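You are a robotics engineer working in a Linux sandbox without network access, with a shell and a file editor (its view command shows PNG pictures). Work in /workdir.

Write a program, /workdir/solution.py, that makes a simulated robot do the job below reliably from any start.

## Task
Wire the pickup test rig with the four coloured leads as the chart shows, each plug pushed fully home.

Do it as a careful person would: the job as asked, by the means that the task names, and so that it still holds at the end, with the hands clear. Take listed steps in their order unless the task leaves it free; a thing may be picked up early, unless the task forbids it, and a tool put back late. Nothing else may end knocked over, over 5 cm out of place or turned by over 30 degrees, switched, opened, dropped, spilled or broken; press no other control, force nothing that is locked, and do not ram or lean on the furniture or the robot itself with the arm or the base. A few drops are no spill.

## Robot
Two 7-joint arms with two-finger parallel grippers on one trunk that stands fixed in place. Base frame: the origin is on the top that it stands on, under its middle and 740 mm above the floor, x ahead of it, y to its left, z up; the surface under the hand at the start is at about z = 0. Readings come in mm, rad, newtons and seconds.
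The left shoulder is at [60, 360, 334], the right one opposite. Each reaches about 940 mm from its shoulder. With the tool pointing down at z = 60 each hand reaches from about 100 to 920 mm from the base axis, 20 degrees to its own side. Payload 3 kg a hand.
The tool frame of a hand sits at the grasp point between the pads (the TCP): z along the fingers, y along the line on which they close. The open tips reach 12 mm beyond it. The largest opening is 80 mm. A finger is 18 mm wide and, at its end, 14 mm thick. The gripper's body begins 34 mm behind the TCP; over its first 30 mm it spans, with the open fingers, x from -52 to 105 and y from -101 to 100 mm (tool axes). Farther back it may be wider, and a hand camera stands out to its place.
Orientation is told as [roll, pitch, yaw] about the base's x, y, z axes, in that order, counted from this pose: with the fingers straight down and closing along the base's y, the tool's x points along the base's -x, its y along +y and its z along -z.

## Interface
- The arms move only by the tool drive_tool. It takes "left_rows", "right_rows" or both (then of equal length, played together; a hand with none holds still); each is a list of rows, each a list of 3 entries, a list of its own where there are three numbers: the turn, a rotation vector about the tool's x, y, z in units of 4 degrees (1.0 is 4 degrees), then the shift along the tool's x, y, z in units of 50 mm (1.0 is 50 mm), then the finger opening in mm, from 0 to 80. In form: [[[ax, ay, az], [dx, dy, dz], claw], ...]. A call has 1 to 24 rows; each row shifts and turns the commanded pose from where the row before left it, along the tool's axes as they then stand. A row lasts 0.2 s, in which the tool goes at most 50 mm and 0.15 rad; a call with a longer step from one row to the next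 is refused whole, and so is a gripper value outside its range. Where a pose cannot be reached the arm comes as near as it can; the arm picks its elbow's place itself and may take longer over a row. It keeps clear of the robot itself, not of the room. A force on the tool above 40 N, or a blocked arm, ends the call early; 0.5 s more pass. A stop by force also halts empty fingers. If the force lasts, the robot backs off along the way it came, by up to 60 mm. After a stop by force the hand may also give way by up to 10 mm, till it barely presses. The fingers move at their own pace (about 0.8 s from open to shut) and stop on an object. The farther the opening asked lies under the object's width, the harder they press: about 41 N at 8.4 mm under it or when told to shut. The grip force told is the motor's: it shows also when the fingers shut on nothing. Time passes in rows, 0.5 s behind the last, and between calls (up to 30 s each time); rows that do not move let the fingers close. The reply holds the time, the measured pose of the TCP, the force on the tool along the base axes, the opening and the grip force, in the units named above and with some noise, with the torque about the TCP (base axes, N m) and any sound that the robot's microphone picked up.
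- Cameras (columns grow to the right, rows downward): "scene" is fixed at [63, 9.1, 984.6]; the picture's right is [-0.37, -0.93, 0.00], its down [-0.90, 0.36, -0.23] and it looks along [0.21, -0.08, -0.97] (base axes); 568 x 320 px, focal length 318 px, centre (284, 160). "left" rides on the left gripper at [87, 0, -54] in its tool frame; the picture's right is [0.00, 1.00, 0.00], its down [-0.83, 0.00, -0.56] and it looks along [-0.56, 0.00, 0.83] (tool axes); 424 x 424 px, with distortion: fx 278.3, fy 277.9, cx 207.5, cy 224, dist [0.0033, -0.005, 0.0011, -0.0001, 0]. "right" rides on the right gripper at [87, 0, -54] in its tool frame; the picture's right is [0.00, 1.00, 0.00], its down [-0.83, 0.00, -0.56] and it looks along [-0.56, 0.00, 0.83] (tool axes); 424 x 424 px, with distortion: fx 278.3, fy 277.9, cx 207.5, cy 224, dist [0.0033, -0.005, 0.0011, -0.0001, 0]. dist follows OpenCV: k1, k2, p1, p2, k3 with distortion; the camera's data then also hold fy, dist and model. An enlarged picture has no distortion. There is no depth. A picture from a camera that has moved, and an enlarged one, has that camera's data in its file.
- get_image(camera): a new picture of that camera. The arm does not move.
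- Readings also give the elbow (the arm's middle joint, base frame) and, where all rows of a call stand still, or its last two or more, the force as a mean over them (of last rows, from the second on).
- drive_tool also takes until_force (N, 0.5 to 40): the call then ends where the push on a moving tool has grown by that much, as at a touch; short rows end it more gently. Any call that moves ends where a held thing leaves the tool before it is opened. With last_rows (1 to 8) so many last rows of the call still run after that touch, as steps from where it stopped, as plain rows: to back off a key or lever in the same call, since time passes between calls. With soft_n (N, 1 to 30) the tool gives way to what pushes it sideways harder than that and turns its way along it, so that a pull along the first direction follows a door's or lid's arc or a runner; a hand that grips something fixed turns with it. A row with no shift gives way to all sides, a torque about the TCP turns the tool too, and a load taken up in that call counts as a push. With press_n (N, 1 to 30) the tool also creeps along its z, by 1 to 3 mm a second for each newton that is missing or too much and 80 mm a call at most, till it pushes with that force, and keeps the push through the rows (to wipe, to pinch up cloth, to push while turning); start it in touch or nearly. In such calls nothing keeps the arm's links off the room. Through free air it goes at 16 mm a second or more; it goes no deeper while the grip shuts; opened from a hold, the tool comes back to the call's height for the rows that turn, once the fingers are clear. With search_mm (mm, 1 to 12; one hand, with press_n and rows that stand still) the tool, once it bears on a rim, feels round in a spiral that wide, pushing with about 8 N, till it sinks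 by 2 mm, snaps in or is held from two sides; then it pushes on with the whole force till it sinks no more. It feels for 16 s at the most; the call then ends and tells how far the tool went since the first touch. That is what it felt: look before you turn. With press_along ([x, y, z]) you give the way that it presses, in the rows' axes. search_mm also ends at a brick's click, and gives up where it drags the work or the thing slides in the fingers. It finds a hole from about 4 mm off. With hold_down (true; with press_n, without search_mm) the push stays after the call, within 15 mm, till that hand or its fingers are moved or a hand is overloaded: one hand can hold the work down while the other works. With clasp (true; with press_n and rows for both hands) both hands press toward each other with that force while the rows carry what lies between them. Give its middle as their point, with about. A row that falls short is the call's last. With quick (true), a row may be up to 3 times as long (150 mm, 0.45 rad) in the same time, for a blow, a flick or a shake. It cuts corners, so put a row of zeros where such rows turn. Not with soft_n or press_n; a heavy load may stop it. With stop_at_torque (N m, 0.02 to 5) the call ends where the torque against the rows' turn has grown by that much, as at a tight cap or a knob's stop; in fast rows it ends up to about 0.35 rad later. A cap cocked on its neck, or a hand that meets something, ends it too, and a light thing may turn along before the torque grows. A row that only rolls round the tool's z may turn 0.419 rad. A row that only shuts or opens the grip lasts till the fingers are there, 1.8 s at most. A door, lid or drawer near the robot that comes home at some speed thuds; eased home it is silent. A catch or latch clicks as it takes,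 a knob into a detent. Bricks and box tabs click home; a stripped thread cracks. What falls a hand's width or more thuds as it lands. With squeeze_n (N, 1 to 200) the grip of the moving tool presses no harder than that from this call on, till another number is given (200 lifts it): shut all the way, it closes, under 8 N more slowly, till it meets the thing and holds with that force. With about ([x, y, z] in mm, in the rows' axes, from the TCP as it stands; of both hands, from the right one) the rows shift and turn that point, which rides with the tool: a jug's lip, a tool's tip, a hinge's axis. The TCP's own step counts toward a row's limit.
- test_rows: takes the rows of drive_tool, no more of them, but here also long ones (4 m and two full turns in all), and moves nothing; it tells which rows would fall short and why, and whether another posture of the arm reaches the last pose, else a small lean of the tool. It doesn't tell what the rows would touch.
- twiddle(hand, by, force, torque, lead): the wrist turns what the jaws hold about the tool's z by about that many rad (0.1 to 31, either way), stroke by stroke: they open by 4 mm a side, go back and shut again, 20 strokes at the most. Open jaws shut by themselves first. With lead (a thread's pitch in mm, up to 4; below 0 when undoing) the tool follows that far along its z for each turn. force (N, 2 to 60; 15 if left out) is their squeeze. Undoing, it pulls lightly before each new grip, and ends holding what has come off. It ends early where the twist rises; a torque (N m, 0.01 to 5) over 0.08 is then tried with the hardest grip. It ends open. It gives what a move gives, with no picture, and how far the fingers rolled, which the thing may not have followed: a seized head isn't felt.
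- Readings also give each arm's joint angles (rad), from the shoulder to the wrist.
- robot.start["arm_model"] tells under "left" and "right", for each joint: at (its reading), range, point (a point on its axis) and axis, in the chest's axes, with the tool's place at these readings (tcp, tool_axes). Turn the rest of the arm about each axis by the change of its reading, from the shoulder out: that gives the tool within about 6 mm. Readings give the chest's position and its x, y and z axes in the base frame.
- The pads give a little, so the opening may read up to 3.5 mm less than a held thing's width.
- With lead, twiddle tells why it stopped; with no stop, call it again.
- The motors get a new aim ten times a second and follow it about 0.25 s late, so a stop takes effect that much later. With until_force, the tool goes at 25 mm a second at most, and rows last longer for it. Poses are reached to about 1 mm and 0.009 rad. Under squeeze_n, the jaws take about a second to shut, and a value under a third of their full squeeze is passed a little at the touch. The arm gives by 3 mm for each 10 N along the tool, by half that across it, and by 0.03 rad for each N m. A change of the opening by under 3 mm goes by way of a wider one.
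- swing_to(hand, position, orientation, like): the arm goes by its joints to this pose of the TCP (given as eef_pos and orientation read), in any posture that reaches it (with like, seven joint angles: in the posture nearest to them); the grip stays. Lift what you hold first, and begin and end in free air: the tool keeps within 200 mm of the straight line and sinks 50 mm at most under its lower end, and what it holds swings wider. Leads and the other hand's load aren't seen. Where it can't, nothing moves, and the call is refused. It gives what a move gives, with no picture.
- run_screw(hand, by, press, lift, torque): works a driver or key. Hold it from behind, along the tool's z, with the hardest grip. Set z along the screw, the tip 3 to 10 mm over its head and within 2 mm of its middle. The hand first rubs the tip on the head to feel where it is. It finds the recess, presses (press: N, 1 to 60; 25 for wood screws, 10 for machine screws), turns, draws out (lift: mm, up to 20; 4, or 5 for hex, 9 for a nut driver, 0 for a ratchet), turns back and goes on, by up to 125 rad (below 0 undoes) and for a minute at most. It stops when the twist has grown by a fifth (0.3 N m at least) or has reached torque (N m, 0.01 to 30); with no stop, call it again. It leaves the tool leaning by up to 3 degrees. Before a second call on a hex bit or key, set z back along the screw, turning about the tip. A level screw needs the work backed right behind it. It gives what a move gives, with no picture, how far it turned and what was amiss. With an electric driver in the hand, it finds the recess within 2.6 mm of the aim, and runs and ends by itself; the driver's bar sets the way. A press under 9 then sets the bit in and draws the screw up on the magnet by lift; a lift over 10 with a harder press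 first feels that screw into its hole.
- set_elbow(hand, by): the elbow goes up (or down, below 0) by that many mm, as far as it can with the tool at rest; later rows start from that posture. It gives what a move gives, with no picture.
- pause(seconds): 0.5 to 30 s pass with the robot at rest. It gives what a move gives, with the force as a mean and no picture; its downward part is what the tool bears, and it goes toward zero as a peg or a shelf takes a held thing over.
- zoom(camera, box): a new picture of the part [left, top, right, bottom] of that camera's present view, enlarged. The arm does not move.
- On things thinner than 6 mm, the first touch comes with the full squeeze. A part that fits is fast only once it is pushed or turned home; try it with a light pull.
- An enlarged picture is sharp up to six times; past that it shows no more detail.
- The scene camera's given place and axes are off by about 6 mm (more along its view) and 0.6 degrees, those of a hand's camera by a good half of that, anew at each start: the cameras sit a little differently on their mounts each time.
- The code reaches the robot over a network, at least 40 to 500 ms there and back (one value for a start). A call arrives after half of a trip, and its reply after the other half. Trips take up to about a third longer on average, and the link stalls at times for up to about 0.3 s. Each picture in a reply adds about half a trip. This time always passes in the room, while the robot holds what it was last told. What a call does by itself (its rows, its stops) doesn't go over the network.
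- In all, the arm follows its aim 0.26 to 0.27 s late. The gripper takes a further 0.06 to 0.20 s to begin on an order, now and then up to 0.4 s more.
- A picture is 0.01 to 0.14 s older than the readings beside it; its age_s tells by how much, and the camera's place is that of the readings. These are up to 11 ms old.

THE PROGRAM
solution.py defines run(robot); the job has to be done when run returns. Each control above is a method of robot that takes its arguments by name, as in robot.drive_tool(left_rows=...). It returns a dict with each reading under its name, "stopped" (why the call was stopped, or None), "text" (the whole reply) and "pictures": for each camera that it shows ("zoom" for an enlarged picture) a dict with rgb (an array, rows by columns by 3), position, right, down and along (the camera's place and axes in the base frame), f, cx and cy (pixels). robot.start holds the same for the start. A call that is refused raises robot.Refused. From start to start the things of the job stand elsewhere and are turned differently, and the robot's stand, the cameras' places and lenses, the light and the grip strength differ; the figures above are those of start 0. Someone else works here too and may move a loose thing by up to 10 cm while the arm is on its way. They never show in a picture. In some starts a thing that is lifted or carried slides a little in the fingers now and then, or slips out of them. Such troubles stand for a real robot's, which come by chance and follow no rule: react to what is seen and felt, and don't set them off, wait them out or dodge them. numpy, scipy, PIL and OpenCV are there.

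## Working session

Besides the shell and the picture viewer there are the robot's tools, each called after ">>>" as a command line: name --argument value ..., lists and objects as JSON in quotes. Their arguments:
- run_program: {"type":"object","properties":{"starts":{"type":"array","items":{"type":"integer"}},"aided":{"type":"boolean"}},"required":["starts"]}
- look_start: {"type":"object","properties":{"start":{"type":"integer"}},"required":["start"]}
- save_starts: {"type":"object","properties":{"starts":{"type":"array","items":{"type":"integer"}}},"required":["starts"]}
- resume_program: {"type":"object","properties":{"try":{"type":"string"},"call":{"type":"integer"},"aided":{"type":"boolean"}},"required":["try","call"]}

Start 0 reads:
clock: 0.0
left_eef_pos: [600.9, 91.9, 314.7]
left_orientation: [0.0, 0.0, 0.0]
left_force: [-0.2, -0.5, 0.1]
left_ft_torque: [0.01, -0.01, -0.01]
left_finger_gap: 80.3
left_grip_force: 0.1
left_joint angles: [0.396, 0.182, 0.068, 1.88, -0.014, 1.08, 0.469]
left_elbow: [185.8, 301.1, 630.5]
right_eef_pos: [474.9, -341.6, 350.9]
right_orientation: [0.0, 0.0, 0.0]
right_force: [0.5, 0.1, -0.4]
right_ft_torque: [-0.02, 0.0, 0.02]
right_finger_gap: 79.8
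right_grip_force: 0.0
right_joint angles: [0.045, -0.419, -0.002, 2.454, 0.0, 1.107, 0.044]
right_elbow: [6.8, -364.5, 654.0]
chest position: [0.1, -0.0, 333.9]
chest axes: [[1.0, 0.0004, 0.0], [-0.0004, 1.0, 0.0], [0.0, 0.0, 1.0]]
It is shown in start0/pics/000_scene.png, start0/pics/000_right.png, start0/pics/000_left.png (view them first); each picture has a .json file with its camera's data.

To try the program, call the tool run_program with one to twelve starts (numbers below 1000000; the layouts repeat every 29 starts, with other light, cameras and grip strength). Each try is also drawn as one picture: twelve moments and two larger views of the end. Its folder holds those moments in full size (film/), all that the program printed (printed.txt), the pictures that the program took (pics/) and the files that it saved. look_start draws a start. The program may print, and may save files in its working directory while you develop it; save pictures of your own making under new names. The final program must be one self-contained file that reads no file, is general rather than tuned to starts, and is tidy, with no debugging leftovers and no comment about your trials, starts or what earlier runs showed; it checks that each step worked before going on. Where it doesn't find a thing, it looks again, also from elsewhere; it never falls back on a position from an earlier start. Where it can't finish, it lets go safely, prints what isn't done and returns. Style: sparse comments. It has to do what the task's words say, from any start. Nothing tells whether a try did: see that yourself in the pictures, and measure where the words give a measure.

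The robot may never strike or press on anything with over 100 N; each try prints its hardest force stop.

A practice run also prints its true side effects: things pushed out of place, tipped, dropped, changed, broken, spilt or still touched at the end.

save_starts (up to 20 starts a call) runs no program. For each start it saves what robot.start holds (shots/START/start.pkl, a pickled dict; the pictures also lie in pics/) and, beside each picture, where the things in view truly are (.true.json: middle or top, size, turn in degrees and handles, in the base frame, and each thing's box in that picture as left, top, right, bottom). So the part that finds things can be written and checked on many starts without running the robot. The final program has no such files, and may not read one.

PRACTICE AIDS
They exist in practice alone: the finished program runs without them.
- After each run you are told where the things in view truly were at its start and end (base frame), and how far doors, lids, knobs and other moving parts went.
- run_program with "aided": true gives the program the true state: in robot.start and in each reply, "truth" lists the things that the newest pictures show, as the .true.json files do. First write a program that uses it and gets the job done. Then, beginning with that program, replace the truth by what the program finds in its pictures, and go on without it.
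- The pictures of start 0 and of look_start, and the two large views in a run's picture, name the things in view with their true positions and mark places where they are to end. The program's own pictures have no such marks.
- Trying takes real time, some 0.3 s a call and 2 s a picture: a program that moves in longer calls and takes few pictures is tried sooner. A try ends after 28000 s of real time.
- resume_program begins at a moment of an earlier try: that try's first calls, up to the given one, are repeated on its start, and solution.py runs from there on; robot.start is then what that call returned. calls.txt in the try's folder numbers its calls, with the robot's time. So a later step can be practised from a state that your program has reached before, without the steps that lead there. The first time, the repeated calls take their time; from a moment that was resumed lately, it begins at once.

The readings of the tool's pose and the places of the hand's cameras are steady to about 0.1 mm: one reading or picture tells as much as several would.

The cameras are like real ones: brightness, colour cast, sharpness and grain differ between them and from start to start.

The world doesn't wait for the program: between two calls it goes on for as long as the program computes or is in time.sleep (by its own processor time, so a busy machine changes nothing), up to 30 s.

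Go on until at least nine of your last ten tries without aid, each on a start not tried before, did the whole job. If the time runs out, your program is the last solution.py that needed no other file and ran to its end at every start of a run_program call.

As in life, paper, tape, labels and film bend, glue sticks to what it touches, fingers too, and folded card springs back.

```bash
cd /workdir; ls -laR . | head -50; for f in start0/pics/*.json; do echo $f; cat $f; echo; done; nproc; free -g; python3 -c "import cv2, numpy, scipy; print(cv2.__version__, numpy.__version__, scipy.__version__)"
```

```text
.:
total 16
drwxr-xr-x  4 agent agent 4096 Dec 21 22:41 .
drwxr-xr-x 22 root  root  4096 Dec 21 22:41 ..
drwxr-xr-x  2 agent agent 4096 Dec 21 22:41 pics
drwxr-xr-x  3 agent agent 4096 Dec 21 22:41 start0

./pics:
total 8
drwxr-xr-x 2 agent agent 4096 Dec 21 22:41 .
drwxr-xr-x 4 agent agent 4096 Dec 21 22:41 ..

./start0:
total 12
drwxr-xr-x 3 agent agent 4096 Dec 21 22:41 .
drwxr-xr-x 4 agent agent 4096 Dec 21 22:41 ..
drwxr-xr-x 2 agent agent 4096 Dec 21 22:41 pics

./start0/pics:
total 688
drwxr-xr-x 2 agent agent   4096 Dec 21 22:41 .
drwxr-xr-x 3 agent agent   4096 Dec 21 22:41 ..
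-rw-r--r-- 1 agent agent    266 Jan  1  1970 000_left.json
-rw-r--r-- 1 agent agent 187244 Jan  1  1970 000_left.png
-rw-r--r-- 1 agent agent    269 Jan  1  1970 000_right.json
-rw-r--r-- 1 agent agent 205319 Jan  1  1970 000_right.png
-rw-r--r-- 1 agent agent    193 Jan  1  1970 000_scene.json
-rw-r--r-- 1 agent agent 284650 Jan  1  1970 000_scene.png
start0/pics/000_left.json
{"position": [515.5, 91.8, 368.0], "right": [-0.0004, 1.0, 0.0], "down": [0.8269, 0.0003, 0.5624], "along": [0.5624, 0.0002, -0.8269], "f": 278.3, "cx": 207.5, "cy": 224.0, "fy": 277.9, "dist": [0.0033, -0.005, 0.0011, -0.0001, 0], "model": "radial", "age_s": 0.035}
start0/pics/000_right.json
{"position": [387.5, -342.5, 405.3], "right": [-0.0003, 1.0, -0.0002], "down": [0.827, 0.0003, 0.5623], "along": [0.5623, 0.0001, -0.827], "f": 278.3, "cx": 207.5, "cy": 224.0, "fy": 277.9, "dist": [0.0033, -0.005, 0.0011, -0.0001, 0], "model": "radial", "age_s": 0.05}
start0/pics/000_scene.json
{"position": [63.0, 9.1, 984.6], "right": [-0.3698, -0.9291, 0.0], "down": [-0.9047, 0.3601, -0.2275], "along": [0.2114, -0.0841, -0.9738], "f": 318.0, "cx": 284.0, "cy": 160.0, "age_s": 0.039}
2
               total        used        free      shared  buff/cache   available
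Mem:               3           0           3           0           0           3
Swap:              0           0           0
4.12.0 2.3.5 1.16.1
```

View /workdir/start0/pics/000_scene.png

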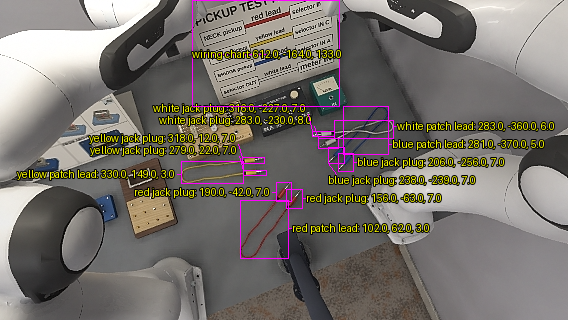

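View /workdir/start0/pics/000_left.png

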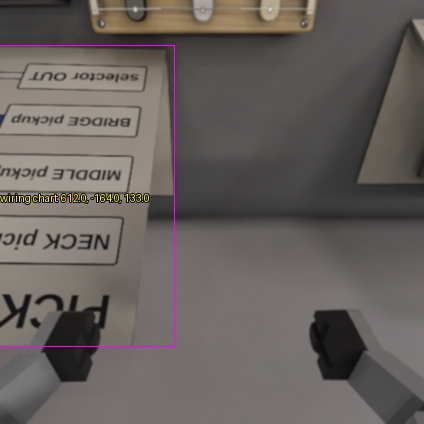

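View /workdir/start0/pics/000_right.png

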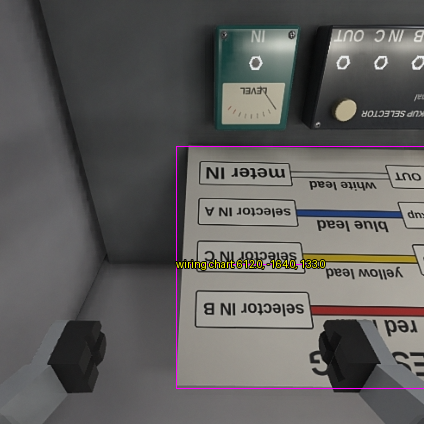

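>>> save_starts --starts '[0,1,2,3,4,5,6,7,8,9,10,11,12,13,14]'

```text
shots/0: start.pkl, pics/000_scene.true.json, pics/000_right.true.json, pics/000_left.true.json
shots/1: start.pkl, pics/000_scene.true.json, pics/000_right.true.json, pics/000_left.true.json
shots/2: start.pkl, pics/000_scene.true.json, pics/000_right.true.json, pics/000_left.true.json
shots/3: start.pkl, pics/000_scene.true.json, pics/000_right.true.json, pics/000_left.true.json
shots/4: start.pkl, pics/000_scene.true.json, pics/000_right.true.json, pics/000_left.true.json
shots/5: start.pkl, pics/000_scene.true.json, pics/000_right.true.json, pics/000_left.true.json
shots/6: start.pkl, pics/000_scene.true.json, pics/000_right.true.json, pics/000_left.true.json
shots/7: start.pkl, pics/000_scene.true.json, pics/000_right.true.json, pics/000_left.true.json
shots/8: start.pkl, pics/000_scene.true.json, pics/000_right.true.json, pics/000_left.true.json
shots/9: start.pkl, pics/000_scene.true.json, pics/000_right.true.json, pics/000_left.true.json
shots/10: start.pkl, pics/000_scene.true.json, pics/000_right.true.json, pics/000_left.true.json
shots/11: start.pkl, pics/000_scene.true.json, pics/000_right.true.json, pics/000_left.true.json
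shots/12: start.pkl, pics/000_scene.true.json, pics/000_right.true.json, pics/000_left.true.json
shots/13: start.pkl, pics/000_scene.true.json, pics/000_right.true.json, pics/000_left.true.json
shots/14: start.pkl, pics/000_scene.true.json, pics/000_right.true.json, pics/000_left.true.json
```

>>> look_start --start 1

```text
clock: 0.0
left_eef_pos: [526.3, 27.8, 325.7]
left_orientation: [0.0, 0.0, 0.0]
left_force: [0.4, -0.2, -0.3]
left_ft_torque: [0.02, 0.0, -0.02]
left_finger_gap: 80.0
left_grip_force: 0.0
left_joint angles: [0.553, 0.08, 0.068, 1.984, -0.007, 1.077, 0.623]
left_elbow: [150.2, 300.3, 644.2]
right_eef_pos: [494.4, -446.7, 262.1]
right_orientation: [0.0, 0.0, 0.0]
right_force: [-0.2, -0.1, -0.3]
right_ft_torque: [-0.02, -0.03, -0.01]
right_finger_gap: 80.1
right_grip_force: 0.0
right_joint angles: [-0.211, -0.22, 0.014, 2.51, 0.003, 0.85, -0.201]
right_elbow: [72.6, -360.7, 659.6]
chest position: [-0.0, -0.0, 334.2]
chest axes: [[1.0, 0.0004, 0.0], [-0.0004, 1.0, 0.0], [0.0, 0.0, 1.0]]
pictures: runs/002_start1/pics/000_scene.png, runs/002_start1/pics/000_right.png, runs/002_start1/pics/000_left.png
```

```bash
cd /workdir; ls shots/0 shots/0/pics; cat shots/0/pics/000_scene.true.json; python3 -c "
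import pickle
d=pickle.load(open('shots/0/start.pkl','rb'))
for k,v in d.items():
    if k!='pictures': print(k, ':', v)
for k,v in d['pictures'].items(): print(k, {a:(b if a!='rgb' else b.shape) for a,b in v.items()})
"; pip list 2>/dev/null; fc-list | head -30; which tesseract gcc g++
```

```text
shots/0:
pics
start.pkl

shots/0/pics:
000_left.json
000_left.png
000_left.true.json
000_right.json
000_right.png
000_right.true.json
000_scene.json
000_scene.png
000_scene.true.json
{"time_s": 0.0, "things": [{"name": "red patch lead", "centre": [102.0, 62.0, 3.0], "corners": [[43.0, 124.0, 2.0], [138.0, -35.0, 7.0], [172.0, -14.0, 7.0], [68.0, 143.0, 2.0]], "top_z": 7.0, "box": [240, 200, 288, 258]}, {"name": "red jack plug", "centre": [156.0, -63.0, 7.0], "size": [14.0, 14.0, 72.0], "yaw": -141.0, "tilt": 90, "foot_top_z": [0.0, 14.0], "box": [286, 189, 302, 208]}, {"name": "red jack plug", "centre": [190.0, -42.0, 7.0], "size": [14.0, 14.0, 72.0], "yaw": 9.0, "tilt": 90, "foot_top_z": [0.0, 14.0], "box": [276, 182, 291, 201]}, {"name": "yellow patch lead", "centre": [330.0, 149.0, 3.0], "corners": [[287.0, 55.0, 7.0], [326.0, 45.0, 7.0], [364.0, 229.0, 2.0], [332.0, 235.0, 2.0]], "top_z": 7.0, "box": [181, 161, 243, 183]}, {"name": "yellow jack plug", "centre": [279.0, 22.0, 7.0], "size": [14.0, 14.0, 72.0], "yaw": 173.0, "tilt": 90, "foot_top_z": [0.0, 14.0], "box": [243, 170, 266, 175]}, {"name": "yellow jack plug", "centre": [318.0, 12.0, 7.0], "size": [14.0, 14.0, 72.0], "yaw": 179.0, "tilt": 90, "foot_top_z": [0.0, 14.0], "box": [242, 157, 264, 163]}, {"name": "blue patch lead", "centre": [281.0, -370.0, 5.0], "corners": [[222.0, -286.0, 7.0], [309.0, -455.0, 6.0], [337.0, -441.0, 2.0], [252.0, -270.0, 7.0]], "top_z": 7.0, "box": [343, 106, 388, 154]}, {"name": "blue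 jack plug", "centre": [206.0, -256.0, 7.0], "size": [14.0, 14.0, 72.0], "yaw": 28.0, "tilt": 90, "foot_top_z": [-1.0, 15.0], "box": [338, 153, 353, 171]}, {"name": "blue jack plug", "centre": [238.0, -239.0, 7.0], "size": [14.0, 14.0, 72.0], "yaw": 24.0, "tilt": 90, "foot_top_z": [-1.0, 15.0], "box": [328, 147, 344, 163]}, {"name": "white patch lead", "centre": [283.0, -360.0, 6.0], "corners": [[251.0, -444.0, 3.0], [277.0, -451.0, 2.0], [308.0, -260.0, 7.0], [287.0, -263.0, 7.0]], "top_z": 11.0, "box": [334, 120, 393, 138]}, {"name": "white jack plug", "centre": [283.0, -230.0, 8.0], "size": [14.0, 14.0, 72.0], "yaw": 172.0, "tilt": 92, "foot_top_z": [-1.0, 17.0], "box": [318, 138, 338, 148]}, {"name": "white jack plug", "centre": [316.0, -227.0, 7.0], "size": [14.0, 14.0, 72.0], "yaw": 161.0, "tilt": 90, "foot_top_z": [0.0, 14.0], "box": [312, 131, 334, 136]}, {"name": "wiring chart", "centre": [612.0, -164.0, 133.0], "size": [420.0, 183.0, 265.0], "yaw": -91.0, "tilt": 0, "foot_top_z": [0.0, 265.0], "box": [192, 0, 339, 106]}]}stopped : None
text : clock: 0.0
left_eef_pos: [600.9, 91.9, 314.7]
left_orientation: [0.0, 0.0, 0.0]
left_force: [-0.2, -0.5, 0.1]
left_ft_torque: [0.01, -0.01, -0.01]
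left_finger_gap: 80.3
left_grip_force: 0.1
left_joint angles: [0.396, 0.182, 0.068, 1.88, -0.014, 1.08, 0.469]
left_elbow: [185.8, 301.1, 630.5]
right_eef_pos: [474.9, -341.6, 350.9]
right_orientation: [0.0, 0.0, 0.0]
right_force: [0.5, 0.1, -0.4]
right_ft_torque: [-0.02, 0.0, 0.02]
right_finger_gap: 79.8
right_grip_force: 0.0
right_joint angles: [0.045, -0.419, -0.002, 2.454, 0.0, 1.107, 0.044]
right_elbow: [6.8, -364.5, 654.0]
chest position: [0.1, -0.0, 333.9]
chest axes: [[1.0, 0.0004, 0.0], [-0.0004, 1.0, 0.0], [0.0, 0.0, 1.0]]
clock : 0.0
left_eef_pos : [600.9, 91.9, 314.7]
left_orientation : [0.0, 0.0, 0.0]
left_force : [-0.2, -0.5, 0.1]
left_ft_torque : [0.01, -0.01, -0.01]
left_finger_gap : 80.3
left_grip_force : 0.1
left_joint angles : [0.396, 0.182, 0.068, 1.88, -0.014, 1.08, 0.469]
left_elbow : [185.8, 301.1, 630.5]
right_eef_pos : [474.9, -341.6, 350.9]
right_orientation : [0.0, 0.0, 0.0]
right_force : [0.5, 0.1, -0.4]
right_ft_torque : [-0.02, 0.0, 0.02]
right_finger_gap : 79.8
right_grip_force : 0.0
right_joint angles : [0.045, -0.419, -0.002, 2.454, 0.0, 1.107, 0.044]
right_elbow : [6.8, -364.5, 654.0]
chest position : [0.1, -0.0, 333.9]
chest axes : [[1.0, 0.0004, 0.0], [-0.0004, 1.0, 0.0], [0.0, 0.0, 1.0]]
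arm_model : {'left': {'at': [0.39689, 0.18186, 0.06754, 1.87972, -0.01396, 1.08053, 0.47002], 'range': [[-2.86234, 2.86234], [-1.72788, 1.72788], [-2.86234, 2.86234], [0.10472, 3.03687], [-2.86234, 2.86234], [-0.57596, 3.12414], [-3.64774, 2.07694]], 'point': [[60.0, 360.0, 0.0], [60.0, 360.0, 0.0], [112.7, 337.9, 310.8], [185.2, 301.5, 295.9], [522.4, 131.5, 187.8], [522.4, 131.5, 187.8], [600.9, 91.7, 80.8]], 'axis': [[0.0, 0.0, -1.0], [0.3865, 0.9223, 0.0], [-0.1669, 0.0699, -0.9835], [0.4469, 0.8945, -0.0122], [-0.7865, 0.3994, 0.471], [0.4528, 0.8916, 0.0001], [0.0001, -0.0001, 1.0]], 'slides': [False, False, False, False, False, False, False], 'tcp': [600.9, 91.7, -19.2], 'tool_axes': [[-1.0, -0.0002, 0.0001], [-0.0002, 1.0, 0.0001], [-0.0001, 0.0001, -1.0]]}, 'right': {'at': [0.04503, -0.41888, -0.00105, 2.45411, -0.00052, 1.10654, 0.04398], 'range': [[-2.86234, 2.86234], [-1.72788, 1.72788], [-2.86234, 2.86234], [0.10472, 3.03687], [-2.86234, 2.86234], [-0.57596, 3.12414], [-3.64774, 2.07694]], 'point': [[60.0, -360.0, 0.0], [60.0, -360.0, 0.0], [-68.4, -365.8, 288.7], [6.9, -362.5, 322.3], [386.8, -345.7, 224.1], [386.8, -345.7, 224.1], [474.7, -341.8, 117.1]], 'axis': [[0.0, 0.0, 1.0], [-0.0451, 0.999, 0.0], [-0.4064, -0.0183, 0.9135], [-0.0442, 0.999, 0.0004], [0.8932, 0.0397, -0.4478], [-0.0444, 0.999, -0.0001], [-0.0001, -0.0001, -1.0]], 'slides': [False, False, False, False, False, False, False], 'tcp': [474.7, -341.8, 17.1], 'tool_axes': [[-1.0, -0.0004, 0.0001], [-0.0004, 1.0, -0.0001], [-0.0001, -0.0001, -1.0]]}}
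scene {'position': array([ 63. ,   9.1, 984.6]), 'right': array([-0.3698, -0.9291,  0.    ]), 'down': array([-0.9047,  0.3601, -0.2275]), 'along': array([ 0.2114, -0.0841, -0.9738]), 'f': 318.0, 'cx': 284.0, 'cy': 160.0, 'age_s': 0.039, 'rgb': (320, 568, 3)}
right {'position': array([ 387.5, -342.5,  405.3]), 'right': array([-3.e-04,  1.e+00, -2.e-04]), 'down': array([8.270e-01, 3.000e-04, 5.623e-01]), 'along': array([ 5.623e-01,  1.000e-04, -8.270e-01]), 'f': 278.3, 'cx': 207.5, 'cy': 224.0, 'fy': 277.9, 'dist': array([ 0.0033, -0.005 ,  0.0011, -0.0001,  0.    ]), 'model': 'radial', 'age_s': 0.05, 'rgb': (424, 424, 3)}
left {'position': array([515.5,  91.8, 368. ]), 'right': array([-4.e-04,  1.e+00,  0.e+00]), 'down': array([8.269e-01, 3.000e-04, 5.624e-01]), 'along': array([ 5.624e-01,  2.000e-04, -8.269e-01]), 'f': 278.3, 'cx': 207.5, 'cy': 224.0, 'fy': 277.9, 'dist': array([ 0.0033, -0.005 ,  0.0011, -0.0001,  0.    ]), 'model': 'radial', 'age_s': 0.035, 'rgb': (424, 424, 3)}bash: fc-list: command not found
which: no tesseract in (/usr/local/sbin:/usr/local/bin:/usr/sbin:/usr/bin:/sbin:/bin)
which: no gcc in (/usr/local/sbin:/usr/local/bin:/usr/sbin:/usr/bin:/sbin:/bin)
which: no g++ in (/usr/local/sbin:/usr/local/bin:/usr/sbin:/usr/bin:/sbin:/bin)
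```

```bash
cd /workdir; mkdir -p v; python3 -c "
import cv2, numpy as np
ims=[cv2.imread(f'shots/{i}/pics/000_scene.png') for i in range(15)]
for j in range(0,15,6):
    s=ims[j:j+6]
    while len(s)<6: s.append(np.zeros_like(ims[0]))
    g=np.vstack([np.hstack(s[k:k+2]) for k in range(0,6,2)])
    cv2.imwrite(f'v/scenes{j}.png', cv2.resize(g,None,fx=1.5,fy=1.5,interpolation=cv2.INTER_CUBIC))
"
```

```text
(no output)
```

View /workdir/v/scenes0.png

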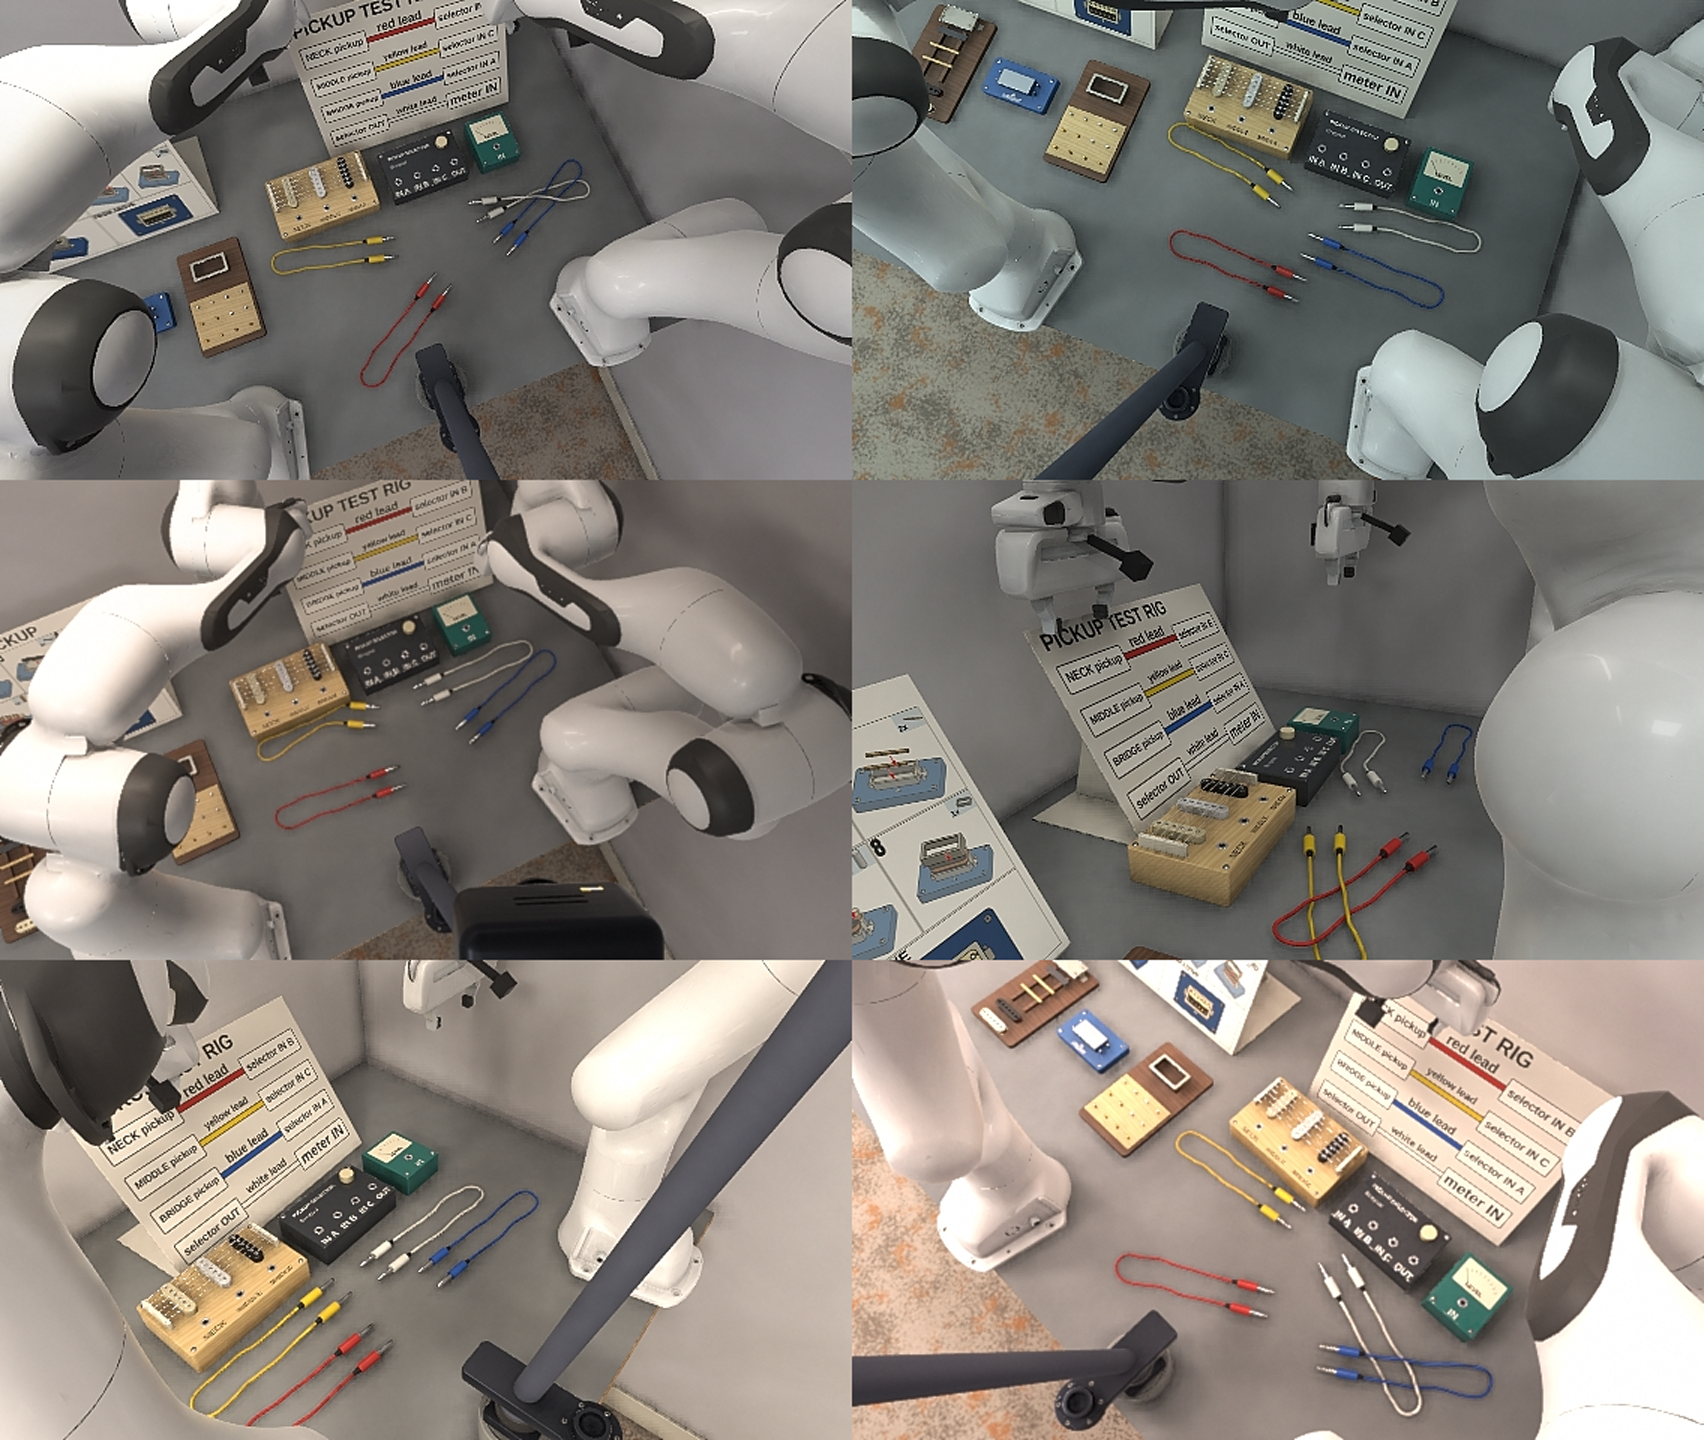

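>>> save_starts --starts '[15,16,17,18,19,20,21,22,23,24,25,26,27,28,29,30]'

```text
shots/15: start.pkl, pics/000_scene.true.json, pics/000_right.true.json, pics/000_left.true.json
shots/16: start.pkl, pics/000_scene.true.json, pics/000_right.true.json, pics/000_left.true.json
shots/17: start.pkl, pics/000_scene.true.json, pics/000_right.true.json, pics/000_left.true.json
shots/18: start.pkl, pics/000_scene.true.json, pics/000_right.true.json, pics/000_left.true.json
shots/19: start.pkl, pics/000_scene.true.json, pics/000_right.true.json, pics/000_left.true.json
shots/20: start.pkl, pics/000_scene.true.json, pics/000_right.true.json, pics/000_left.true.json
shots/21: start.pkl, pics/000_scene.true.json, pics/000_right.true.json, pics/000_left.true.json
shots/22: start.pkl, pics/000_scene.true.json, pics/000_right.true.json, pics/000_left.true.json
shots/23: start.pkl, pics/000_scene.true.json, pics/000_right.true.json, pics/000_left.true.json
shots/24: start.pkl, pics/000_scene.true.json, pics/000_right.true.json, pics/000_left.true.json
shots/25: start.pkl, pics/000_scene.true.json, pics/000_right.true.json, pics/000_left.true.json
shots/26: start.pkl, pics/000_scene.true.json, pics/000_right.true.json, pics/000_left.true.json
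shots/27: start.pkl, pics/000_scene.true.json, pics/000_right.true.json, pics/000_left.true.json
shots/28: start.pkl, pics/000_scene.true.json, pics/000_right.true.json, pics/000_left.true.json
shots/29: start.pkl, pics/000_scene.true.json, pics/000_right.true.json, pics/000_left.true.json
shots/30: start.pkl, pics/000_scene.true.json, pics/000_right.true.json, pics/000_left.true.json
```

```bash
cd /workdir; python3 -c "
import cv2, numpy as np
ims=[cv2.imread(f'shots/{i}/pics/000_scene.png') for i in range(31)]
for j in range(0,31,6):
    s=ims[j:j+6]
    while len(s)<6: s.append(np.zeros_like(ims[0]))
    g=np.vstack([np.hstack(s[k:k+2]) for k in range(0,6,2)])
    cv2.imwrite(f'v/scenes{j}.png', cv2.resize(g,None,fx=1.3,fy=1.3,interpolation=cv2.INTER_CUBIC))
"
python3 - <<'E'
import json,pickle,numpy as np
for i in range(31):
    d=pickle.load(open(f'/workdir/shots/{i}/start.pkl','rb'))
    th={}
    for c in ['scene','left','right']:
        for t in json.load(open(f'/workdir/shots/{i}/pics/000_{c}.true.json'))['things']:
            th[(t['name'],tuple(t['centre']))]=t
    s=d['pictures']['scene']
    print(i,'cam',s['position'],round(s['f']),'L',d['left_eef_pos'],'R',d['right_eef_pos'], 'chest',d['chest position'], d['arm_model']['left']['point'][0],d['arm_model']['right']['point'][0])
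    print('    ',' '.join(f"{k[0].split()[0][:3]}{[int(x) for x in k[1]]}y{int(t['yaw'])}" + (f"t{t['tilt']}" if t['tilt'] not in (0,90) else '') for k,t in th.items() if 'yaw' in t))
E
```

```text
0 cam [ 63.    9.1 984.6] 318 L [600.9, 91.9, 314.7] R [474.9, -341.6, 350.9] chest [0.1, -0.0, 333.9] [60.0, 360.0, 0.0] [60.0, -360.0, 0.0]
     red[156, -63, 7]y-141 red[190, -42, 7]y9 yel[279, 22, 7]y173 yel[318, 12, 7]y179 blu[206, -256, 7]y28 blu[238, -239, 7]y24 whi[283, -230, 8]y172t92 whi[316, -227, 7]y161 wir[612, -164, 133]y-91
1 cam [  43.3 -123.2 1047. ] 382 L [526.3, 27.8, 325.7] R [494.4, -446.7, 262.1] chest [-0.0, -0.0, 334.2] [60.0, 360.0, 0.0] [60.0, -360.0, 0.0]
     red[139, -91, 7]y-175 red[179, -92, 7]y-24 yel[300, 1, 7]y164 yel[337, -12, 7]y170 blu[219, -133, 7]y-10 blu[259, -134, 7]y-16 whi[303, -178, 7]y14 whi[341, -166, 7]y13 wir[629, 18, 133]y-91
2 cam [ -84.1   41.7 1296.1] 440 L [558.2, 42.2, 310.5] R [372.6, -370.7, 309.6] chest [0.0, 0.1, 333.9] [60.0, 360.0, 0.0] [60.0, -360.0, 0.0]
     red[175, -7, 7]y-179 red[214, -11, 7]y-29 yel[324, -10, 7]y153 yel[358, -31, 7]y-62 blu[204, -226, 7]y10 blu[242, -213, 7]y4 whi[310, -176, 7]y-7 whi[350, -175, 7]y-7 wir[597, -196, 133]y-92
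3 cam [126.4 688.3 434.8] 410 L [645.6, 71.3, 275.8] R [422.5, -336.4, 291.1] chest [0.0, -0.1, 334.0] [60.0, 360.0, 0.0] [60.0, -360.0, 0.0]
     red[201, 28, 7]y-24 red[237, 11, 7]y-18 yel[304, 28, 7]y-174t89 yel[339, 46, 7]y-158 blu[196, -229, 7]y-11 blu[236, -231, 7]y-17 whi[299, -153, 7]y30 whi[333, -131, 7]y25 wir[615, -77, 133]y-91
4 cam [-122.   335.8  732.7] 400 L [555.6, 68.7, 280.4] R [403.1, -401.7, 282.2] chest [-0.0, 0.1, 334.0] [60.0, 360.0, 0.0] [60.0, -360.0, 0.0]
     red[209, 34, 7]y-180 red[249, 30, 7]y-30 yel[310, 8, 7]y-176 yel[349, 6, 7]y-170 blu[209, -151, 7]y-15 blu[249, -155, 7]y-21 whi[290, -106, 7]y-13 whi[329, -109, 7]y-12 wir[616, -89, 133]y-86
5 cam [  59.9 -220.9  960.1] 403 L [573.4, 26.5, 316.3] R [475.1, -364.3, 349.9] chest [0.2, -0.1, 333.9] [60.0, 360.0, 0.0] [60.0, -360.0, 0.0]
     red[175, -54, 7]y-144 red[210, -35, 7]y6 yel[320, 25, 7]y-167 yel[360, 29, 7]y-161 blu[207, -224, 7]y-159t88 blu[234, -204, 7]y-158t88 whi[301, -118, 7]y162 whi[340, -134, 7]y162 wir[620, -62, 133]y-87
6 cam [  72.6   10.2 1007.3] 268 L [582.6, -3.9, 289.0] R [499.1, -455.4, 331.0] chest [-0.0, -0.1, 333.8] [60.0, 360.0, 0.0] [60.0, -360.0, 0.0]
     red[205, -68, 7]y-177 red[245, -71, 7]y-27 yel[309, -19, 7]y-169 yel[349, -17, 7]y-163 blu[229, -294, 7]y-13 blu[269, -297, 7]y-19 whi[304, -208, 7]y-10 whi[344, -209, 7]y-10 wir[621, -17, 133]y-94
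7 cam [-18.5 107.9 967.4] 293 L [575.7, 18.6, 278.2] R [454.7, -361.3, 262.3] chest [-0.1, 0.0, 334.1] [60.0, 360.0, 0.0] [60.0, -360.0, 0.0]
     red[110, -35, 7]y-145 red[145, -16, 7]y5 yel[257, 3, 7]y-139 yel[290, 25, 7]y-133 blu[176, -204, 7]y-9 blu[216, -204, 7]y-15 whi[264, -171, 7]y-14 whi[304, -176, 7]y-14 wir[547, -165, 133]y-95
8 cam [  67.7   35.2 1016.9] 258 L [554.9, 73.4, 362.6] R [561.9, -379.0, 338.0] chest [0.0, -0.1, 334.0] [60.0, 360.0, 0.0] [60.0, -360.0, 0.0]
     red[173, -1, 7]y167 red[210, -15, 7]y-43 yel[286, -20, 7]y178 yel[325, -26, 7]y-176 blu[214, -157, 7]y-11 blu[258, -151, 7]y1 whi[309, -189, 7]y99t88 whi[341, -215, 7]y143 wir[612, -139, 133]y-94
9 cam [ 111.6 -170.7 1040.5] 429 L [689.6, 46.7, 289.6] R [457.8, -408.5, 357.5] chest [0.3, 0.1, 333.9] [60.0, 360.0, 0.0] [60.0, -360.0, 0.0]
     red[214, 21, 7]y-22 red[255, 20, 7]y-17 yel[300, -37, 7]y-6 yel[339, -42, 7]y3 blu[201, -218, 7]y3 blu[240, -209, 7]y-3 whi[285, -178, 7]y-2 whi[325, -173, 7]y-2 wir[626, -42, 133]y-91
10 cam [  20.3 -225.8  984.8] 358 L [632.8, 95.7, 283.8] R [403.2, -399.3, 266.7] chest [-0.0, -0.1, 334.0] [60.0, 360.0, 0.0] [60.0, -360.0, 0.0]
     red[206, 54, 7]y167 red[243, 39, 7]y-47 yel[322, -15, 7]y165 yel[359, -28, 7]y-37 blu[178, -212, 7]y5 blu[217, -203, 7]y-1 whi[297, -168, 7]y11 whi[336, -158, 7]y10 wir[627, -77, 133]y-92 pic[385, 355, 17]y-90
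11 cam [-28.3 -68.9 963.5] 326 L [553.4, 84.0, 352.8] R [423.6, -316.3, 277.3] chest [0.0, 0.0, 333.9] [60.0, 360.0, 0.0] [60.0, -360.0, 0.0]
     red[198, -27, 7]y-179 red[238, -31, 7]y-29 yel[318, 12, 7]y-175 yel[358, 11, 7]y-169 blu[225, -266, 7]y6 blu[264, -256, 7]y-13 whi[303, -141, 7]y-36 whi[337, -162, 7]y-41 wir[615, -126, 133]y-89
12 cam [ 98.9 154.9 942.7] 301 L [556.7, 59.6, 304.3] R [481.9, -347.6, 313.0] chest [-0.1, 0.1, 333.9] [60.0, 360.0, 0.0] [60.0, -360.0, 0.0]
     red[178, -20, 7]y175 red[217, -28, 7]y-35 yel[329, -3, 7]y175 yel[369, -9, 7]y-179 blu[214, -159, 7]y-11 blu[254, -161, 7]y-17 whi[308, -228, 7]y2 whi[348, -221, 7]y2 wir[628, -66, 133]y-91 pic[385, 355, 17]y-90
13 cam [127.  141.5 957.3] 274 L [606.3, 45.3, 304.7] R [470.3, -335.9, 309.1] chest [0.1, -0.1, 333.9] [60.0, 360.0, 0.0] [60.0, -360.0, 0.0]
     red[197, 18, 7]y-148 red[233, 35, 7]y2 yel[314, 6, 7]y-160 yel[353, 15, 7]y-153 blu[201, -109, 7]y177 blu[239, -117, 7]y177 whi[272, -110, 8]y161t92 whi[306, -107, 7]y153 wir[613, 6, 133]y-88
14 cam [ 74.2  63.3 959.9] 267 L [483.9, 36.0, 330.9] R [445.5, -416.9, 325.6] chest [0.0, 0.1, 334.1] [60.0, 360.0, 0.0] [60.0, -360.0, 0.0]
     red[208, -21, 7]y147 red[241, -43, 7]y155 yel[304, 16, 7]y-150 yel[340, 33, 7]y-139 blu[194, -217, 7]y-3 blu[234, -213, 7]y-9 whi[313, -179, 7]y17 whi[351, -165, 7]y14 wir[618, -74, 133]y-91
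15 cam [125.6 -29.6 987.2] 325 L [555.5, 70.4, 361.1] R [477.3, -359.3, 287.3] chest [-0.1, -0.0, 334.0] [60.0, 360.0, 0.0] [60.0, -360.0, 0.0]
     red[175, -18, 7]y-179 red[215, -22, 7]y-29 yel[322, 63, 7]y161 yel[359, 47, 7]y-49 blu[176, -148, 7]y-5 blu[211, -141, 7]y-105 whi[328, -182, 7]y-12 whi[358, -202, 8]y-18t92 wir[602, -122, 133]y-92
16 cam [-76.4 366.1 703.3] 375 L [556.2, -62.7, 292.8] R [353.4, -444.5, 355.1] chest [-0.0, 0.0, 333.9] [60.0, 360.0, 0.0] [60.0, -360.0, 0.0]
     red[176, -34, 7]y-27 red[214, -50, 7]y-34 yel[319, -11, 7]y-170 yel[358, 1, 7]y-162 blu[213, -290, 7]y-16 blu[253, -294, 7]y-28 whi[321, -189, 7]y-35 whi[355, -210, 7]y153 wir[626, -144, 133]y-89
17 cam [-144.3  -95.6 1271.5] 440 L [602.0, -1.2, 273.3] R [320.4, -364.4, 353.8] chest [0.0, 0.0, 334.1] [60.0, 360.0, 0.0] [60.0, -360.0, 0.0]
     red[154, -71, 8]y10t92 red[207, -74, 7]y-174 yel[317, -7, 7]y-111 yel[354, 0, 7]y-126 blu[210, -214, 7]y11 blu[248, -200, 7]y5 whi[305, -186, 7]y-158 whi[343, -171, 7]y-157 wir[617, -187, 133]y-93
18 cam [ 83.8 578.8 606.7] 406 L [556.0, 109.7, 333.2] R [516.6, -432.9, 268.0] chest [0.1, -0.1, 333.9] [60.0, 360.0, 0.0] [60.0, -360.0, 0.0]
     red[164, -37, 7]y-166 red[203, -32, 7]y-16 yel[306, 37, 7]y177 yel[346, 31, 7]y-176 blu[176, -154, 7]y1 blu[215, -147, 7]y-5 whi[283, -101, 7]y-10 whi[323, -102, 7]y-9 wir[623, -69, 133]y-92
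19 cam [ 126.5 -170.8 1010.9] 440 L [620.7, 94.4, 310.6] R [478.5, -376.7, 337.1] chest [0.0, 0.0, 334.0] [60.0, 360.0, 0.0] [60.0, -360.0, 0.0]
     red[189, 22, 7]y-33 red[226, 9, 7]y-28 yel[317, -37, 7]y0 yel[358, -37, 7]y2 blu[197, -133, 7]y-15 blu[237, -137, 7]y-21 whi[291, -213, 7]y3 whi[330, -206, 7]y3 wir[621, -123, 133]y-88
20 cam [ 36.4 -44.9 973.8] 333 L [578.8, 92.2, 287.9] R [444.4, -341.4, 259.9] chest [-0.1, 0.0, 334.1] [60.0, 360.0, 0.0] [60.0, -360.0, 0.0]
     red[175, 8, 7]y166 red[212, -7, 7]y-44 yel[284, -40, 7]y168 yel[322, -52, 7]y172 blu[215, -224, 7]y5 blu[254, -214, 7]y-1 whi[297, -158, 7]y-3 whi[337, -154, 7]y-2 wir[617, -116, 133]y-92 pic[385, 355, 17]y-90
21 cam [   8.4 -178.5  993. ] 296 L [553.8, 81.6, 321.8] R [548.5, -370.2, 313.2] chest [0.0, 0.0, 333.9] [60.0, 360.0, 0.0] [60.0, -360.0, 0.0]
     red[219, -12, 7]y-160 red[258, -3, 7]y-10 yel[314, -19, 7]y-170 yel[354, -17, 7]y-164 blu[211, -209, 7]y22 blu[257, -193, 7]y-44 whi[312, -138, 7]y-161 whi[357, -127, 7]y-175 wir[604, -63, 133]y-93 pic[385, 355, 17]y-90
22 cam [ 110.9 -160.4  989.5] 440 L [570.4, 60.5, 314.7] R [500.0, -361.3, 271.8] chest [0.1, -0.0, 334.1] [60.0, 360.0, 0.0] [60.0, -360.0, 0.0]
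     red[190, -18, 7]y-166 red[230, -13, 7]y-15 yel[276, -13, 7]y-168 yel[315, -9, 7]y-161 blu[190, -149, 7]y-9 blu[231, -152, 7]y179 whi[316, -186, 7]y-27 whi[354, -199, 7]y-26 wir[607, -138, 133]y-91
23 cam [ -21.  -275.1  945.9] 376 L [553.4, 84.5, 325.3] R [403.4, -401.1, 280.7] chest [-0.0, 0.1, 334.0] [60.0, 360.0, 0.0] [60.0, -360.0, 0.0]
     red[173, -37, 7]y179 red[212, -43, 7]y-31 yel[294, -16, 7]y170 yel[333, -26, 7]y176 blu[210, -184, 7]y-4 blu[250, -181, 7]y-10 whi[302, -216, 7]y19 whi[339, -201, 7]y18 wir[612, -17, 133]y-88 pic[385, 355, 17]y-90
24 cam [ 103.1   -1.5 1013. ] 318 L [631.0, 122.4, 275.4] R [444.9, -306.8, 272.8] chest [-0.2, 0.1, 334.1] [60.0, 360.0, 0.0] [60.0, -360.0, 0.0]
     red[202, -26, 7]y164 red[238, -42, 7]y-53 yel[301, 14, 7]y169 yel[340, 4, 7]y172 blu[203, -175, 7]y9 blu[241, -163, 7]y2 whi[319, -230, 7]y12 whi[358, -220, 7]y-22 wir[597, -121, 133]y-96 pic[385, 355, 17]y-90 pic[593, 520, 133]y-90
25 cam [ 117.6  -69.3 1021.4] 350 L [629.3, -40.8, 270.4] R [490.6, -458.9, 289.0] chest [-0.0, -0.1, 334.0] [60.0, 360.0, 0.0] [60.0, -360.0, 0.0]
     red[205, -17, 7]y-146 red[240, 1, 7]y4 yel[307, -22, 7]y-147 yel[343, -4, 7]y-141 blu[201, -183, 7]y22 blu[234, -161, 7]y13 whi[311, -301, 8]y113 whi[351, -300, 7]y97t89 wir[628, -55, 133]y-93
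26 cam [ 49.3  90.1 945.9] 291 L [539.1, 3.3, 339.1] R [394.1, -410.7, 328.7] chest [0.1, 0.0, 333.9] [60.0, 360.0, 0.0] [60.0, -360.0, 0.0]
     red[214, -77, 7]y177 red[253, -83, 7]y-120 yel[338, -20, 7]y-155 yel[357, -6, 7]y-156 blu[217, -207, 7]y-5 blu[257, -205, 7]y-11 whi[306, -224, 7]y-3 whi[346, -221, 7]y-3 wir[616, -95, 133]y-95
27 cam [138.6 641.  524.1] 416 L [517.4, 15.6, 291.8] R [505.2, -354.3, 279.1] chest [-0.1, -0.0, 333.9] [60.0, 360.0, 0.0] [60.0, -360.0, 0.0]
     red[192, -20, 7]y-140 red[225, 2, 7]y10 yel[327, 1, 7]y-161 yel[366, 10, 7]y-155 blu[188, -189, 7]y20 blu[223, -170, 7]y14 whi[307, -264, 7]y33 whi[339, -240, 7]y-12 wir[609, -28, 133]y-92
28 cam [-3.2300e+01 -1.1000e+00  1.3308e+03] 440 L [557.6, 51.3, 299.7] R [499.2, -398.5, 318.8] chest [-0.2, 0.0, 334.1] [60.0, 360.0, 0.0] [60.0, -360.0, 0.0]
     red[220, 46, 7]y-173 red[259, 46, 7]y-23 yel[303, 8, 7]y164 yel[341, -6, 7]y171 blu[191, -50, 7]y-14 blu[231, -54, 7]y-20 whi[294, -194, 7]y-24 whi[332, -206, 7]y-24 wir[602, -140, 133]y-96 pic[385, 355, 17]y-90
29 cam [   7.2   -6.7 1005.8] 264 L [593.8, 33.1, 323.1] R [558.7, -419.8, 355.8] chest [0.0, 0.0, 334.0] [60.0, 360.0, 0.0] [60.0, -360.0, 0.0]
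     red[156, -64, 7]y-141 red[190, -43, 7]y9 yel[279, 22, 7]y173 yel[318, 12, 7]y179 blu[206, -256, 7]y28 blu[238, -239, 7]y24 whi[283, -230, 8]y172t92 whi[316, -228, 7]y161 wir[612, -164, 133]y-91
30 cam [ -49.4 -178.1 1002. ] 320 L [564.1, 91.8, 282.6] R [502.8, -445.3, 273.8] chest [-0.0, -0.1, 334.1] [60.0, 360.0, 0.0] [60.0, -360.0, 0.0]
     red[139, -91, 7]y-175 red[179, -92, 7]y-24 yel[300, 1, 7]y164 yel[337, -12, 7]y170 blu[219, -133, 7]y-10 blu[259, -134, 7]y-16 whi[303, -178, 7]y14 whi[341, -166, 7]y13 wir[629, 18, 133]y-91 pic[385, 355, 17]y-90
```

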